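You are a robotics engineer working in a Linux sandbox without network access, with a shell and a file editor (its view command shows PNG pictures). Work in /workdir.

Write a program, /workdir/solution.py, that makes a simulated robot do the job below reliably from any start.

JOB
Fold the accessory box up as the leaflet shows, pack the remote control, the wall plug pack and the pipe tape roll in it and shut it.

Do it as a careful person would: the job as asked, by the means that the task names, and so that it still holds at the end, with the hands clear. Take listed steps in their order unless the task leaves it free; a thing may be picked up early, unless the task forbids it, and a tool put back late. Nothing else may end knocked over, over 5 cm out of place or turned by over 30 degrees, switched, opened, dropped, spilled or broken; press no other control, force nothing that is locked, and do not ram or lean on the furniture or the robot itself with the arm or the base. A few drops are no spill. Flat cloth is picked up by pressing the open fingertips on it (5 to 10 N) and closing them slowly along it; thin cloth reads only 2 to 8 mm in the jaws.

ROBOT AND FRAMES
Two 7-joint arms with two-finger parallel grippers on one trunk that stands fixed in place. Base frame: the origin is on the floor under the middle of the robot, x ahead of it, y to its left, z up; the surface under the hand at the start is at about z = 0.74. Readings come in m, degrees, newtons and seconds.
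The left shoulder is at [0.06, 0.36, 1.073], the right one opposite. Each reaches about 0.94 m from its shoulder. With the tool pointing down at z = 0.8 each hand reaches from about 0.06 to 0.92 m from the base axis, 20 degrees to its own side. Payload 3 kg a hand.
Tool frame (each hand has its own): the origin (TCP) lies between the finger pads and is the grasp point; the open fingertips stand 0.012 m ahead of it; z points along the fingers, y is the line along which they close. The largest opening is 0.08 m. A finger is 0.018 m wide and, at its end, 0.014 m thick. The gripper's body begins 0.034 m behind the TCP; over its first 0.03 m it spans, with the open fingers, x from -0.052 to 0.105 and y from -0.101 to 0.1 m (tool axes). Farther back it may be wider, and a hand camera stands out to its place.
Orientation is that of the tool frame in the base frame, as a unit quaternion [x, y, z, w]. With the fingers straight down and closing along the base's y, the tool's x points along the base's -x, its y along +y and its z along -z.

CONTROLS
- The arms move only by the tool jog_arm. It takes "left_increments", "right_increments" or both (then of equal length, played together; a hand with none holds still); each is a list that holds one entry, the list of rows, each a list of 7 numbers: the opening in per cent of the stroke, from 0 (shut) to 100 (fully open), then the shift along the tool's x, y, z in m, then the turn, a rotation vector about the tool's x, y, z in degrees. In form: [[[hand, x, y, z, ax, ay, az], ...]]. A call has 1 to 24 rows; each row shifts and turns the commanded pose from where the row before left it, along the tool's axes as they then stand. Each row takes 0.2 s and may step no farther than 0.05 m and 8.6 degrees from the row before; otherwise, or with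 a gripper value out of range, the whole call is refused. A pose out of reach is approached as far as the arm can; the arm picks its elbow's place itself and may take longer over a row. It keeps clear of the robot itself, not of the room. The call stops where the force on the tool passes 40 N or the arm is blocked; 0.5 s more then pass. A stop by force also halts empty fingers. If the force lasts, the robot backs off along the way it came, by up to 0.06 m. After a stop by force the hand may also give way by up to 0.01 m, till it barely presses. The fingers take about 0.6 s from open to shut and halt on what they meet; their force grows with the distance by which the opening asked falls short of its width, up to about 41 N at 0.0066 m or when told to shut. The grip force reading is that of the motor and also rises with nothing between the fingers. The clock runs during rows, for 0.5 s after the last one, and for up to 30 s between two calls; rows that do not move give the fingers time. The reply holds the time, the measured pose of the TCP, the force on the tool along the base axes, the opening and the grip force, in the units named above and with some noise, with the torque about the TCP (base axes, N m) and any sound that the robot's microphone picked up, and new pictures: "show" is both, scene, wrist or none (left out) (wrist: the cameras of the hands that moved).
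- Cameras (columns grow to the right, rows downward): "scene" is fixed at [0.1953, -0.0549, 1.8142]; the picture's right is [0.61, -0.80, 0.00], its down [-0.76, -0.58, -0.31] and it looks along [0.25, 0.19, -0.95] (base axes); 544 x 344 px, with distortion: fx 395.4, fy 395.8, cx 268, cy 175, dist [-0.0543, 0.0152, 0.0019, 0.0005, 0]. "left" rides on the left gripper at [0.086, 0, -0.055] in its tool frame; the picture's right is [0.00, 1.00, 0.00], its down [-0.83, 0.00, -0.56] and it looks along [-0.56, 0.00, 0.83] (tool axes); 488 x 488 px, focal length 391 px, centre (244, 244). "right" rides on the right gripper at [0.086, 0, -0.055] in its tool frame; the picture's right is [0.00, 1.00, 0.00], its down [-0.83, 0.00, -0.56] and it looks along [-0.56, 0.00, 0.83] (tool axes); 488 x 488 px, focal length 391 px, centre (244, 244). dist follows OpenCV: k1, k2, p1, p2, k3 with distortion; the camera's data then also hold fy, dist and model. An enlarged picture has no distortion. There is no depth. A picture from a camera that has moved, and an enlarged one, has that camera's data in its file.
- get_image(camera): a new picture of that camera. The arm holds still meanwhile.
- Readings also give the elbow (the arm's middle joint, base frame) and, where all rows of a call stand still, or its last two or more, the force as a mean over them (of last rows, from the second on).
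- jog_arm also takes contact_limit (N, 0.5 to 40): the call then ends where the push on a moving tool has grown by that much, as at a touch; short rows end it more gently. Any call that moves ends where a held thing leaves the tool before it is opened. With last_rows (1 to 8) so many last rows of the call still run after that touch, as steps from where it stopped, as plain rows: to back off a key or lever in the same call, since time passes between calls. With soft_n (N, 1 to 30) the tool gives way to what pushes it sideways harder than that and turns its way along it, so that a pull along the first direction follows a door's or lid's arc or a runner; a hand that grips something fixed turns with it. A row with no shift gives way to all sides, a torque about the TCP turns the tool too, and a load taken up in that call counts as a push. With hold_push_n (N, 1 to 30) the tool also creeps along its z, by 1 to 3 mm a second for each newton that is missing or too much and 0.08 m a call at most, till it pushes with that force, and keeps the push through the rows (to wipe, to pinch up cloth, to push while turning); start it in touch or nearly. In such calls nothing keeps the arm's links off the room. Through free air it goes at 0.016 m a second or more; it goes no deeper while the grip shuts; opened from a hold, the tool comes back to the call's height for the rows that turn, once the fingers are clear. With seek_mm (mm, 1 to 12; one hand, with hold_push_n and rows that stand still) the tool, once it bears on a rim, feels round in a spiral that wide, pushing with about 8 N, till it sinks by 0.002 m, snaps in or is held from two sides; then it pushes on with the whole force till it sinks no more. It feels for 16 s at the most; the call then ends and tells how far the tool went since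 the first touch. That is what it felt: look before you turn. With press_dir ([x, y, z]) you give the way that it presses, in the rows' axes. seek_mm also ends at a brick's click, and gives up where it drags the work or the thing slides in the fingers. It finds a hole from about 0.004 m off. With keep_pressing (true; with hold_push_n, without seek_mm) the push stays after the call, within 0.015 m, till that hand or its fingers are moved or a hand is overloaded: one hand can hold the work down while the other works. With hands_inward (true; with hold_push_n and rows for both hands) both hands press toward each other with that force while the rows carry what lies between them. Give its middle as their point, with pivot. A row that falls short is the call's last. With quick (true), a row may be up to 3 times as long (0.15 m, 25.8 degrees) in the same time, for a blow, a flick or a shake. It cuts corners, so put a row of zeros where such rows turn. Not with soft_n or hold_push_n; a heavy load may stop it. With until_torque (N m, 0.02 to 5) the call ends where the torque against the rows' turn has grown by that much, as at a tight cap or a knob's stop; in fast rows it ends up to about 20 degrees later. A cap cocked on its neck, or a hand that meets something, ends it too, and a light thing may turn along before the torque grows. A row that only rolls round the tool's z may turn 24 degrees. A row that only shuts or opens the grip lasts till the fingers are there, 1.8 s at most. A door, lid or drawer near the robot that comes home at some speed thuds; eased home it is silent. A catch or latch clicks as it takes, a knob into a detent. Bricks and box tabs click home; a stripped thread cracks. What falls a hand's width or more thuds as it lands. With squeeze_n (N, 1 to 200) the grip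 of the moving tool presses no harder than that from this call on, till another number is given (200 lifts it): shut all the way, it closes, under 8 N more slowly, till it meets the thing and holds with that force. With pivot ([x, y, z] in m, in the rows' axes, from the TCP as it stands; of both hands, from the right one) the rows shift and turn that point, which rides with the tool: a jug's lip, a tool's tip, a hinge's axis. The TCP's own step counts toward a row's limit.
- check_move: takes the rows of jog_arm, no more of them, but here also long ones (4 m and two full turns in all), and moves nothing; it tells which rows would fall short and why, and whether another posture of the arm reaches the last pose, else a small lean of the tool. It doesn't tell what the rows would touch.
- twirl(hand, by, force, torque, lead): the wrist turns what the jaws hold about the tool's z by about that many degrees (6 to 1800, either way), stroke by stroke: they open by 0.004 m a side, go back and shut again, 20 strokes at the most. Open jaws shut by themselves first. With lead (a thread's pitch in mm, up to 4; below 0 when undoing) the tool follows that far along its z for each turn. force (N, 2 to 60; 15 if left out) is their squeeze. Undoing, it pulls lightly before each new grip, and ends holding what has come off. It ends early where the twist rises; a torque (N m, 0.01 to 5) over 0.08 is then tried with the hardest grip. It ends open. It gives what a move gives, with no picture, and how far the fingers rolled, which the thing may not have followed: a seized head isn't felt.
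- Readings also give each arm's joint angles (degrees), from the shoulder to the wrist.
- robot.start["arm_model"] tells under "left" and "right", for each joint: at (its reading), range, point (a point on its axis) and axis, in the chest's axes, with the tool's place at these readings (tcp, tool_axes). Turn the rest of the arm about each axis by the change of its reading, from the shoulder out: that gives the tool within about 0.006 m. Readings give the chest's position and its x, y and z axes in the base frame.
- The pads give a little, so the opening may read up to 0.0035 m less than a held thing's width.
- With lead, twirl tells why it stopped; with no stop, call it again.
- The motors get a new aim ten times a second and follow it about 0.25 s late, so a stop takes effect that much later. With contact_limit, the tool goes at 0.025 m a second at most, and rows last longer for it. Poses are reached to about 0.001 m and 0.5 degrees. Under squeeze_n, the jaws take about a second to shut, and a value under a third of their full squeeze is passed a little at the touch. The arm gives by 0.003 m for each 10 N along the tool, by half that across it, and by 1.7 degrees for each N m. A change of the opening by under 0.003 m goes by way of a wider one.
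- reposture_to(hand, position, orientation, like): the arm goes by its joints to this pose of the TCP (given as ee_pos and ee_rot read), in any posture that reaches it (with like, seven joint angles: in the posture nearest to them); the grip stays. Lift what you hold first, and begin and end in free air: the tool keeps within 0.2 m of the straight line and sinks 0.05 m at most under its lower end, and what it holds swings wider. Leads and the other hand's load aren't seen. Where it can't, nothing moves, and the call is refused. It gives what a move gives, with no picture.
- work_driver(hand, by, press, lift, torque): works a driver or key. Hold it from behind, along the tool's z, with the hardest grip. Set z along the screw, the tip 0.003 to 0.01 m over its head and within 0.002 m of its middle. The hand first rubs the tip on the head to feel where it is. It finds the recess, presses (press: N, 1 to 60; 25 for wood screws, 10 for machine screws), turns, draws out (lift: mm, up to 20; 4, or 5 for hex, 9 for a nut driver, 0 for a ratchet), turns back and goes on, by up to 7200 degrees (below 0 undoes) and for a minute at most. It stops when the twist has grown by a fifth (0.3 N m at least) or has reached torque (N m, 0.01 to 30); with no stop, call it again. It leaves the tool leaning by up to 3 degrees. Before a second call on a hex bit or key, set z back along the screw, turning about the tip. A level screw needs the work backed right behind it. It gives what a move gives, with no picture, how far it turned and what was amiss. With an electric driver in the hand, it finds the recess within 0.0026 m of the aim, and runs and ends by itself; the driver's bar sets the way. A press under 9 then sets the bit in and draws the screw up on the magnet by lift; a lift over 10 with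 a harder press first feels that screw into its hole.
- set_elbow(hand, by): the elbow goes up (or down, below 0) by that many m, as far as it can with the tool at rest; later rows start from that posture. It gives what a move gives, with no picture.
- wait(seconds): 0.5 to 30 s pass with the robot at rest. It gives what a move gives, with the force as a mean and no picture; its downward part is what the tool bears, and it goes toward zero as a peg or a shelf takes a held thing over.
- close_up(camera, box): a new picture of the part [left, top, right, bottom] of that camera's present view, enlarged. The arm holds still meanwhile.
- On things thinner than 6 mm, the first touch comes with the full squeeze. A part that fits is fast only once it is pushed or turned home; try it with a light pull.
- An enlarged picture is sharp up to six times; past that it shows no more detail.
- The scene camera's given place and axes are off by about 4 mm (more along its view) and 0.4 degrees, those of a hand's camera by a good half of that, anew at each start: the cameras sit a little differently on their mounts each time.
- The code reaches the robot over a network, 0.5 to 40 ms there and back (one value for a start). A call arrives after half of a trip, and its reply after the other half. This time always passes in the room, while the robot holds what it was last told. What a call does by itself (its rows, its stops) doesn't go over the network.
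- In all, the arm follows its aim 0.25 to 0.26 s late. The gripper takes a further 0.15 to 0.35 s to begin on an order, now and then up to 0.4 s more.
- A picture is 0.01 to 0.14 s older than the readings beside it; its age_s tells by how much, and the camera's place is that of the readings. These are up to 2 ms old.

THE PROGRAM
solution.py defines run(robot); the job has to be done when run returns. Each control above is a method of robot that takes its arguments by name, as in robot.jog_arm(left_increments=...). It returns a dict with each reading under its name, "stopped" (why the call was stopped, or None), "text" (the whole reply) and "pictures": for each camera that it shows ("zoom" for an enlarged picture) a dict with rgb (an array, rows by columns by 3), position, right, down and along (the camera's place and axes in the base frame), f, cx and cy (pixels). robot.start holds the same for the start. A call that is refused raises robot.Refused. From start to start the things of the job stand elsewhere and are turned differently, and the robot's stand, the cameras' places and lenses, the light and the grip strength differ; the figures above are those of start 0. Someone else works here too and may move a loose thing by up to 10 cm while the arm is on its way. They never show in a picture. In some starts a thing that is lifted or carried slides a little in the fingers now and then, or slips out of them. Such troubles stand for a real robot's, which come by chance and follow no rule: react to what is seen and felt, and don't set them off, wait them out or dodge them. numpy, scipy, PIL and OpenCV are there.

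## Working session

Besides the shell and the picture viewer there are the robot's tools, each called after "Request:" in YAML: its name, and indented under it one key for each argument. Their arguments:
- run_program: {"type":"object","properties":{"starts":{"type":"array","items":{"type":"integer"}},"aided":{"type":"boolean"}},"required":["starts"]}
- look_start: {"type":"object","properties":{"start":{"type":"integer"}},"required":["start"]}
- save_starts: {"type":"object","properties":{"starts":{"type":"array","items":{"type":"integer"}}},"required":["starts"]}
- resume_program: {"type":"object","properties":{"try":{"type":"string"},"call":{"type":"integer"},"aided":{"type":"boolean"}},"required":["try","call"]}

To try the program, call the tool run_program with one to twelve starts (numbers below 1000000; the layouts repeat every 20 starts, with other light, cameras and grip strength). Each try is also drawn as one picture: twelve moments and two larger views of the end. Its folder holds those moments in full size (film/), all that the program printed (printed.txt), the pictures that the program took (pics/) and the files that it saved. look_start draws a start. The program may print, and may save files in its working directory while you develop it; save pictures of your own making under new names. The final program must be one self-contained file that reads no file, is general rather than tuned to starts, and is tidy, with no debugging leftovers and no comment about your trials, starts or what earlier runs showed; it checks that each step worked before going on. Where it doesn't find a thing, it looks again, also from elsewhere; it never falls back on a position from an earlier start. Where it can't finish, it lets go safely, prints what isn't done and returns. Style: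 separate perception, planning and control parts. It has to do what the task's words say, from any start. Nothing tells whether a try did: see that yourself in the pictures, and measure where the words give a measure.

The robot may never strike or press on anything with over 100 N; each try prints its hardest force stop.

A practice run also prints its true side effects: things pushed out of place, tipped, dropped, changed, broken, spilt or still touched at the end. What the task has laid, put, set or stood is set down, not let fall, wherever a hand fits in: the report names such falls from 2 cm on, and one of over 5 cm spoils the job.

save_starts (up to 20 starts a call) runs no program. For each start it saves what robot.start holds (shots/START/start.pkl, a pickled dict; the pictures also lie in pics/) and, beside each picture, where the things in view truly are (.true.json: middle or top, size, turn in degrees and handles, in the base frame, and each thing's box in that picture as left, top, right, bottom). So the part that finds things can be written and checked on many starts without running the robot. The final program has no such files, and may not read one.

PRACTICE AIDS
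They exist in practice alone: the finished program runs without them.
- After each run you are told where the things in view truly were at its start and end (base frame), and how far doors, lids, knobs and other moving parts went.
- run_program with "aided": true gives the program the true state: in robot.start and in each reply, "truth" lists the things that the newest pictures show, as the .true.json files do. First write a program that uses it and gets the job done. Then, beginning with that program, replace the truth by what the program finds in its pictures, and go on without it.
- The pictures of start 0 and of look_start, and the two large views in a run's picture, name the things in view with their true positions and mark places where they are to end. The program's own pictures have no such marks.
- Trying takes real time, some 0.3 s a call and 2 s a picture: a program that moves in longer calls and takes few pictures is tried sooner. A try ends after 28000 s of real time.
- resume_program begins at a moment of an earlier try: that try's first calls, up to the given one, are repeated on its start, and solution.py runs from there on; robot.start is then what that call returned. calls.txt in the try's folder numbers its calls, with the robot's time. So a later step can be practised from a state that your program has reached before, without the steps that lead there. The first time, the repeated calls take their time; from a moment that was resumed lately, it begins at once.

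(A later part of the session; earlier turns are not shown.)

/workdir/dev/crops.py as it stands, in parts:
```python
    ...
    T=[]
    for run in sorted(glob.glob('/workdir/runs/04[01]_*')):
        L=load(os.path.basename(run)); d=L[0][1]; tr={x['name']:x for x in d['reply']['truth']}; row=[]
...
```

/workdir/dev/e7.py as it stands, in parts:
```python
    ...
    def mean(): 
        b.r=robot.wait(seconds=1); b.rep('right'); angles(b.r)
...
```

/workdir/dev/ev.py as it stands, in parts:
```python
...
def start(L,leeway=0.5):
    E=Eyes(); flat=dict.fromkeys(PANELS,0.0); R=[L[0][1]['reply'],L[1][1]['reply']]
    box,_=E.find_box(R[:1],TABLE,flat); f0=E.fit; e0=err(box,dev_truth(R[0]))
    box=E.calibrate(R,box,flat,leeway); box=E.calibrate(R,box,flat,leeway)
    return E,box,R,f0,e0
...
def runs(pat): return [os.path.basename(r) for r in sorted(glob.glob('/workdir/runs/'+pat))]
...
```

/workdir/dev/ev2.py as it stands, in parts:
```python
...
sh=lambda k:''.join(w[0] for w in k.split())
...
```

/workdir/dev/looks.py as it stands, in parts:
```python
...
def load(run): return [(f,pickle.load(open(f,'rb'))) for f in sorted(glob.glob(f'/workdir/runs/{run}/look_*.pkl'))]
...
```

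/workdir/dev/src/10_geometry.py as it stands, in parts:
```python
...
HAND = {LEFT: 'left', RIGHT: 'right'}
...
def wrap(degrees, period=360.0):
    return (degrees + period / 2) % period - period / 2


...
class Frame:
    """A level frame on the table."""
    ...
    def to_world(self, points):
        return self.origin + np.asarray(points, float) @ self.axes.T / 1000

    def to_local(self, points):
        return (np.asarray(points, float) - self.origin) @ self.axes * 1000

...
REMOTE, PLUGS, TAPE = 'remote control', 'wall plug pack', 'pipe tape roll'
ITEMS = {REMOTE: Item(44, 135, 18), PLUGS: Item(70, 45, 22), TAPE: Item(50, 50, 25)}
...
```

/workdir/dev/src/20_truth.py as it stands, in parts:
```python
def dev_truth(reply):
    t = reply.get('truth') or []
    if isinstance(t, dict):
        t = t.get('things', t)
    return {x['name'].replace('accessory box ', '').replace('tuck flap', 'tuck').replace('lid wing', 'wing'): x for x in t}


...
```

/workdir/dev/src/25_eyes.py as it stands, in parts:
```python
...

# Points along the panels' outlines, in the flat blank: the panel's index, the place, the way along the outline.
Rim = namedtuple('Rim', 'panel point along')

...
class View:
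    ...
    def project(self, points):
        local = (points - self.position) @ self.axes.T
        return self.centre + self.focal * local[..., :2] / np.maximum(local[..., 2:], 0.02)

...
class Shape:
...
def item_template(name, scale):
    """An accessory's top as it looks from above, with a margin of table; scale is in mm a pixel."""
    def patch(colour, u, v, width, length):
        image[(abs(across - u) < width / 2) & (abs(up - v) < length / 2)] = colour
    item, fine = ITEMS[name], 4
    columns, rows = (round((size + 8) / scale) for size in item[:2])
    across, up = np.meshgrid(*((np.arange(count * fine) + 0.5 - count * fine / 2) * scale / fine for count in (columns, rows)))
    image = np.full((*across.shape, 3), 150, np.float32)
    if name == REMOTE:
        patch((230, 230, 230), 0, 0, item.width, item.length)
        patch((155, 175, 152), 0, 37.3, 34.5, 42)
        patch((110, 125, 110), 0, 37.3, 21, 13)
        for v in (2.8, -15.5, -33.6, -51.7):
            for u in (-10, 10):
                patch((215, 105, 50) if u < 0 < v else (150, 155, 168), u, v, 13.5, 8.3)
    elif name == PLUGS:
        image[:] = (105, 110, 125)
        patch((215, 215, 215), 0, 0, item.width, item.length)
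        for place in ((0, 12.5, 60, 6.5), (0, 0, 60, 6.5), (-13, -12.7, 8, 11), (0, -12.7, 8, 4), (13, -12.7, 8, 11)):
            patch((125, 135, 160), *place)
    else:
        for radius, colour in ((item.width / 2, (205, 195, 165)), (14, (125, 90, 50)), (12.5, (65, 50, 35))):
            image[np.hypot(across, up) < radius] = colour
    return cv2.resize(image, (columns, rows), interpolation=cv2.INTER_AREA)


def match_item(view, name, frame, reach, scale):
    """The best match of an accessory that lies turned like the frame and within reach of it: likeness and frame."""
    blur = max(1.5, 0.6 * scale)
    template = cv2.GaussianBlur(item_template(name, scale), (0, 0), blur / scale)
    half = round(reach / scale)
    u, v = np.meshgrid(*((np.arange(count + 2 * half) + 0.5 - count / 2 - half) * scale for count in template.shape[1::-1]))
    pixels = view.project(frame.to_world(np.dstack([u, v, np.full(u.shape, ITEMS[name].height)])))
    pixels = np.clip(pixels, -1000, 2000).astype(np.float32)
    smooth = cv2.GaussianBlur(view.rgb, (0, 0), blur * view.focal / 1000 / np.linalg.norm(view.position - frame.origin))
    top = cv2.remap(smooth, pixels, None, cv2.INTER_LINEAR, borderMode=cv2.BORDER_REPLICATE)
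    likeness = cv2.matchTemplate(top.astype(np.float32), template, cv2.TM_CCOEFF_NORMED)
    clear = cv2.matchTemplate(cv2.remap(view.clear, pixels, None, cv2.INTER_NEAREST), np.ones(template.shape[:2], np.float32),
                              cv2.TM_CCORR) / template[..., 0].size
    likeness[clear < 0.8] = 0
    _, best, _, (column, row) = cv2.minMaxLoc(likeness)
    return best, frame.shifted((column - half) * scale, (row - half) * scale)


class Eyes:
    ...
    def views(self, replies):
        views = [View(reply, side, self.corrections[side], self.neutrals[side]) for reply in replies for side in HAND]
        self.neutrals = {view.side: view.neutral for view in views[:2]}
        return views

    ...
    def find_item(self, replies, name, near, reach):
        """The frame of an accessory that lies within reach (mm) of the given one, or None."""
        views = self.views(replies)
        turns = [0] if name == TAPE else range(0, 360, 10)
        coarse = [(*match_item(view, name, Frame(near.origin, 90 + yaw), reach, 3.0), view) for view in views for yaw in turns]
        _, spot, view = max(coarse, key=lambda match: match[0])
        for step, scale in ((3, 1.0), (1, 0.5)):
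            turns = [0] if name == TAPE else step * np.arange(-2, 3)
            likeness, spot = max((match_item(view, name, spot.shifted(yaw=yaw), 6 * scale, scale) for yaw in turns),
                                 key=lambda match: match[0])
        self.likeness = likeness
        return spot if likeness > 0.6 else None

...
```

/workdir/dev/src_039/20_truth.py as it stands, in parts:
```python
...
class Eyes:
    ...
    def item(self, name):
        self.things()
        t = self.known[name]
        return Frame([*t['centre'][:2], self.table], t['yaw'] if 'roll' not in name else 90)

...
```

```bash
cd /workdir/dev; python - <<'E'
p='src/25_eyes.py'; s=open(p).read()
s=s.replace("""    template = cv2.GaussianBlur(item_template(name, scale), (0, 0), blur / scale)
""","""    template = detail(cv2.GaussianBlur(item_template(name, scale), (0, 0), blur / scale))
""")
s=s.replace("""    blur = max(1.5, 0.6 * scale)
""","""    def detail(image):
        return image - cv2.GaussianBlur(image, (0, 0), 6 / scale, borderType=cv2.BORDER_REPLICATE)
    blur = max(1.5, 0.6 * scale)
""")
s=s.replace("cv2.matchTemplate(top.astype(np.float32), template","cv2.matchTemplate(detail(top.astype(np.float32)), template")
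s=s.replace("turns = [0] if name == TAPE else range(0, 360, 10)","turns = [0] if name == TAPE else range(0, 360, 8)")
s=s.replace("reach, 3.0), view)","reach, 2.5), view)")
open(p,'w').write(s)
E
cat > ev3.py <<'E'
from ev2 import *
ER={n:[] for n in ITEMS}
for run in runs(sys.argv[1]):
    L=load(run); E,box,R,f0,e0=start(L); out=[]
    T=dev_truth(R[0]); T.update(dev_truth(R[1]))
    def show(n,s,t):
        if not s: return f"{sh(n)} {E.likeness:.2f} NONE"
        e=[*Frame([*t['centre'][:2],.74],t['yaw']).to_local(s.origin)[:2],wrap(s.yaw-t['yaw'])*(n!=TAPE)]; ER[n].append(e)
        return f"{sh(n)[0]}{E.likeness:.2f}"+(' BAD'+str(np.round(e)) if np.abs(e).max()>3.5 else '')
    for n in ITEMS:
        s=E.find_item(R,n,Frame((.52,.3 if n==REMOTE else -.3,.74)),300); out.append(show(n,s,T[n]))
        E.find_item(R,n,Frame((.52,-.36 if n==REMOTE else .36,.74)),300); out.append(f'(x{E.likeness:.2f})')
    out.append('|')
    for i,(f,d) in enumerate(L[2:],2):
        r=d['reply']; T=dev_truth(r); w=d['where']
        if not w: continue
        if w[0].startswith('pick_up'):
            hand=min(HAND,key=lambda s:r[HAND[s]+'_ee_pos'][2]); p=np.array(r[HAND[hand]+'_ee_pos'])
            n=min(d['spots'],key=lambda k:np.linalg.norm(d['spots'][k][0][:2]-p[:2]))
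            out.append(show(n,E.find_item([r],n,Frame(d['spots'][n][0]),130),T[n]))
        elif w[1].startswith('pack'):
            for n in ITEMS:
                s=E.find_item([r],n,Frame(d['box'][0]+(0,0,.003)),80); out.append('in:'+show(n,s,T[n]) if n in T and abs(T[n]['centre'][1])<.1 else f'(x{E.likeness:.2f})')
    print(run[4:],' '.join(out))
for n in ER: print(n,np.round(np.median(ER[n],0),1),np.round(np.std(ER[n],0),1))
E
python ev3.py '041_start[0-3]*' > /tmp/a.txt & python ev3.py '041_start[4-9]' > /tmp/b.txt; python ev3.py '040*' >> /tmp/b.txt; wait; cat /tmp/a.txt /tmp/b.txt
```

```text
start0 r0.82 (x0.36) w0.89 (x0.41) p0.95 (x0.43) | w0.88 p0.77
start10 r0.74 (x0.39) w0.92 (x0.41) p0.93 (x0.49) | r0.79 in:r0.73 (x0.42) (x0.39) w0.88 in:r0.72 in:w0.93 (x0.40) p0.84 in:r0.71 in:w0.90 in:p0.90
start16 r0.89 (x0.40) w0.87 (x0.54) p0.93 (x0.50) | r0.80 w0.89
start2 r0.83 (x0.39) w0.89 (x0.53) p0.94 (x0.45) | p0.81 p0.94 p0.90 r0.82 in:r0.78 (x0.44) (x0.40) w0.88 in:r0.77 in:w0.91 (x0.38) p0.92 in:r0.77 in:w0.91 in:p0.89
start3 r0.76 (x0.37) w0.73 BAD[  -1.   -0. -180.] (x0.52) p0.95 (x0.43) |
remote control [-0.2  2.7  0. ] [0.6 0.4 0. ]
wall plug pack [-0.5  0.2  0. ] [ 0.5  0.5 48. ]
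pipe tape roll [0.4 0.  0. ] [0.7 0.2 0. ]
start4 r0.82 (x0.41) w0.88 (x0.50) p0.95 (x0.43) | w0.87
start5 r0.79 BAD[1. 4. 1.] (x0.39) w0.89 (x0.53) p0.94 (x0.42) | w0.86
start7 r0.84 (x0.39) w0.89 (x0.53) p0.94 (x0.45) | r0.80 p0.85 r0.64 BAD[  -0.  -47. -179.] r0.67 BAD[  -0.  -43. -180.] in:r0.79 (x0.39) (x0.39) w0.87 w0.89 in:r0.77 in:w0.91 (x0.39) p0.94 in:r0.76 in:w0.90 in:p0.90
remote control [-1.   3.1  0. ] [ 0.8 20.  74.7]
wall plug pack [0.5 0.3 0. ] [0.6 0.8 0. ]
pipe tape roll [0.5 0.2 0. ] [0.9 1.1 0. ]
start24 r0.82 (x0.39) w0.87 (x0.52) p0.95 (x0.41) | w0.87 p0.79
start31 r0.67 BAD[  -1.  -46. -180.] (x0.39) w0.90 (x0.42) p0.93 (x0.45) | r0.78 w0.89 p0.77
start36 r0.88 (x0.39) w0.87 (x0.53) p0.94 (x0.45) | r0.80 w0.87
start39 r0.83 (x0.37) w0.87 (x0.55) p0.94 (x0.45) |
remote control [-0.5  1.9  0. ] [ 0.9 17.9 67.1]
wall plug pack [ 0.7 -0.1  0. ] [1.1 0.7 0.3]
pipe tape roll [-0.5 -0.2  0. ] [0.9 0.6 0. ]
```

```bash
cd /workdir/dev; python - <<'E'
from ev2 import *
acc=[]
for run in runs('04[01]_*'):
    L=load(run)
    hov=[d for f,d in L[2:] if d['where'] and d['where'][0].startswith('pick_up') and d['reply']['left_ee_pos'][2]<.85]
    if not hov: continue
    E,box,R,f0,e0=start(L)
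    for d in hov:
        t=dev_truth(d['reply'])[REMOTE]; v=E.views([d['reply']])[0]; fr=Frame([*t['centre'][:2],.74],t['yaw'])
        u,w=np.meshgrid(np.arange(-30,30.1,.5),np.arange(-80,80.1,.5))
        px=v.project(fr.to_world(np.dstack([u,w,np.full(u.shape,18)]))).astype(np.float32)
        acc.append(cv2.remap(v.rgb,px,None,cv2.INTER_LINEAR).astype(float))
A=np.mean(acc,0); print(len(acc))
g=A.mean(2)
def edges(p,x0):
    d=np.gradient(p); return [(x0+.5*i,round(d[i])) for i in range(1,len(d)-1) if abs(d[i])>4 and abs(d[i])>=abs(d[i-1]) and abs(d[i])>abs(d[i+1])]
print(edges(g[:,76:86].mean(1),-80)); print(edges(g[124:134].mean(0),-30)); print(edges(g[260:270].mean(0),-30))
print([np.round(A[int(2*(v+80)),int(2*(u+30))]) for u,v in((0,-5),(-10,5),(10,5),(10,-14),(12,54),(0,39),(-26,0),(26,0),(0,72),(0,-72))])
E
```

```text
8
[(-65.0, 14), (-52.5, -14), (-46.0, -6), (-44.5, 17), (-34.0, -14), (-28.0, -4), (-26.5, 17), (-16.5, -15), (-10.0, -6), (-8.0, 17), (1.5, -15), (9.5, 20), (18.0, -22), (32.5, -5), (35.5, -9), (37.5, 10), (46.0, 6), (47.0, 4), (59.5, -10), (60.5, 29), (67.5, -16), (69.0, -16), (72.5, 4), (76.5, -19), (78.0, -10)]
[(-21.0, 23), (-16.0, -15), (-3.0, 14), (3.0, -14), (16.0, 14), (18.5, -4), (21.0, -27)]
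[(-21.0, 27), (-17.0, -20), (17.0, 20), (21.0, -23), (26.0, 4)]
[array([201., 200., 196.]), array([184.,  92.,  48.]), array([139., 142., 148.]), array([145., 146., 152.]), array([152., 162., 145.]), array([149., 159., 143.]), array([120., 120., 118.]), array([112., 112., 111.]), array([129., 130., 128.]), array([152., 152., 150.])]
```

```bash
cd /workdir/dev; python - <<'E'
p='src/25_eyes.py'; s=open(p).read()
old=s[s.index("        patch((230, 230, 230)"):s.index("    elif name == PLUGS")]
s=s.replace(old,"""        patch((225, 225, 222), 0, 0.5, 42.5, item.length)
        patch((160, 178, 155), 0, 39, 34, 42.5)
        patch((115, 128, 112), 0, 39, 21, 13.5)
        for v in (5.3, -12.5, -30.5, -48.7):
            for u in (-9.5, 9.5):
                patch((205, 103, 54) if u < 0 < v else (158, 161, 170), u, v, 13, 8.2)
""")
s=s.replace("""        return image - cv2.GaussianBlur(image, (0, 0), 6 / scale, borderType=cv2.BORDER_REPLICATE)
""","""        image = image @ OPPONENT_COLOURS
        return image - cv2.GaussianBlur(image, (0, 0), 8 / scale, borderType=cv2.BORDER_REPLICATE)
""")
s=s.replace("""
# Points along the panels' outlines""","""OPPONENT_COLOURS = np.array([(0.33, 1.4, 0.4), (0.33, -1.4, 0.4), (0.33, 0, -0.8)], np.float32)

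# Points along the panels' outlines""")
open(p,'w').write(s)
E
python ev3.py '041_start[0-3]*' > /tmp/a.txt & python ev3.py '041_start[4-9]' > /tmp/b.txt; python ev3.py '040*' >> /tmp/b.txt; wait; cat /tmp/a.txt /tmp/b.txt
```

```text
start0 r0.86 (x0.31) w0.87 (x0.41) p0.95 (x0.42) | w0.85 p0.80
start10 r0.92 (x0.36) w0.91 (x0.41) p0.94 (x0.45) | r0.87 in:r0.82 (x0.37) (x0.41) w0.85 in:r0.81 in:w0.90 (x0.42) p0.85 in:r0.81 in:w0.77 BAD[  -0.    1. -180.] in:p0.90
start16 r0.94 (x0.36) w0.85 (x0.47) p0.93 (x0.48) | r0.90 w0.87
start2 r0.92 (x0.36) w0.86 (x0.45) p0.94 (x0.48) | p0.82 p0.94 p0.90 r0.92 in:r0.85 (x0.35) (x0.42) w0.85 in:r0.83 in:w0.89 (x0.41) p0.92 in:r0.83 in:w0.89 in:p0.89
start3 r0.92 (x0.31) w0.82 (x0.50) p0.95 (x0.43) |
remote control [-0.3  0.3  0. ] [0.6 0.6 0.3]
wall plug pack [-0.5  0.1  0. ] [ 0.5  0.5 48. ]
pipe tape roll [ 0.2 -0.1  0. ] [0.7 0.2 0. ]
start4 r0.90 (x0.34) w0.86 (x0.41) p0.95 (x0.45) | w0.86
start5 r0.82 (x0.31) w0.86 (x0.50) p0.91 (x0.43) | w0.84
start7 r0.91 (x0.34) w0.87 (x0.50) p0.94 (x0.48) | r0.90 p0.87 r0.87 r0.89 in:r0.84 (x0.35) (x0.41) w0.84 w0.86 in:r0.82 in:w0.88 (x0.41) p0.94 in:r0.82 in:w0.87 in:p0.90
remote control [-1.   0.8  0. ] [0.9 0.7 0.4]
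wall plug pack [0.5 0.3 0. ] [0.5 0.8 0. ]
pipe tape roll [0.5 0.2 0. ] [0.8 1.2 0. ]
start24 r0.90 (x0.32) w0.86 (x0.49) p0.95 (x0.40) | w0.85 p0.81
start31 r0.93 (x0.33) w0.89 (x0.40) p0.94 (x0.48) | r0.89 w0.87 p0.79
start36 r0.94 (x0.33) w0.85 (x0.45) p0.94 (x0.49) | r0.90 w0.86
start39 r0.91 (x0.33) w0.86 (x0.48) p0.95 (x0.43) |
remote control [-0.2  0.3  0. ] [0.9 0.5 0. ]
wall plug pack [ 0.7 -0.4  0. ] [1.  0.7 0.5]
pipe tape roll [-0.3 -0.5  0. ] [0.9 0.5 0. ]
```

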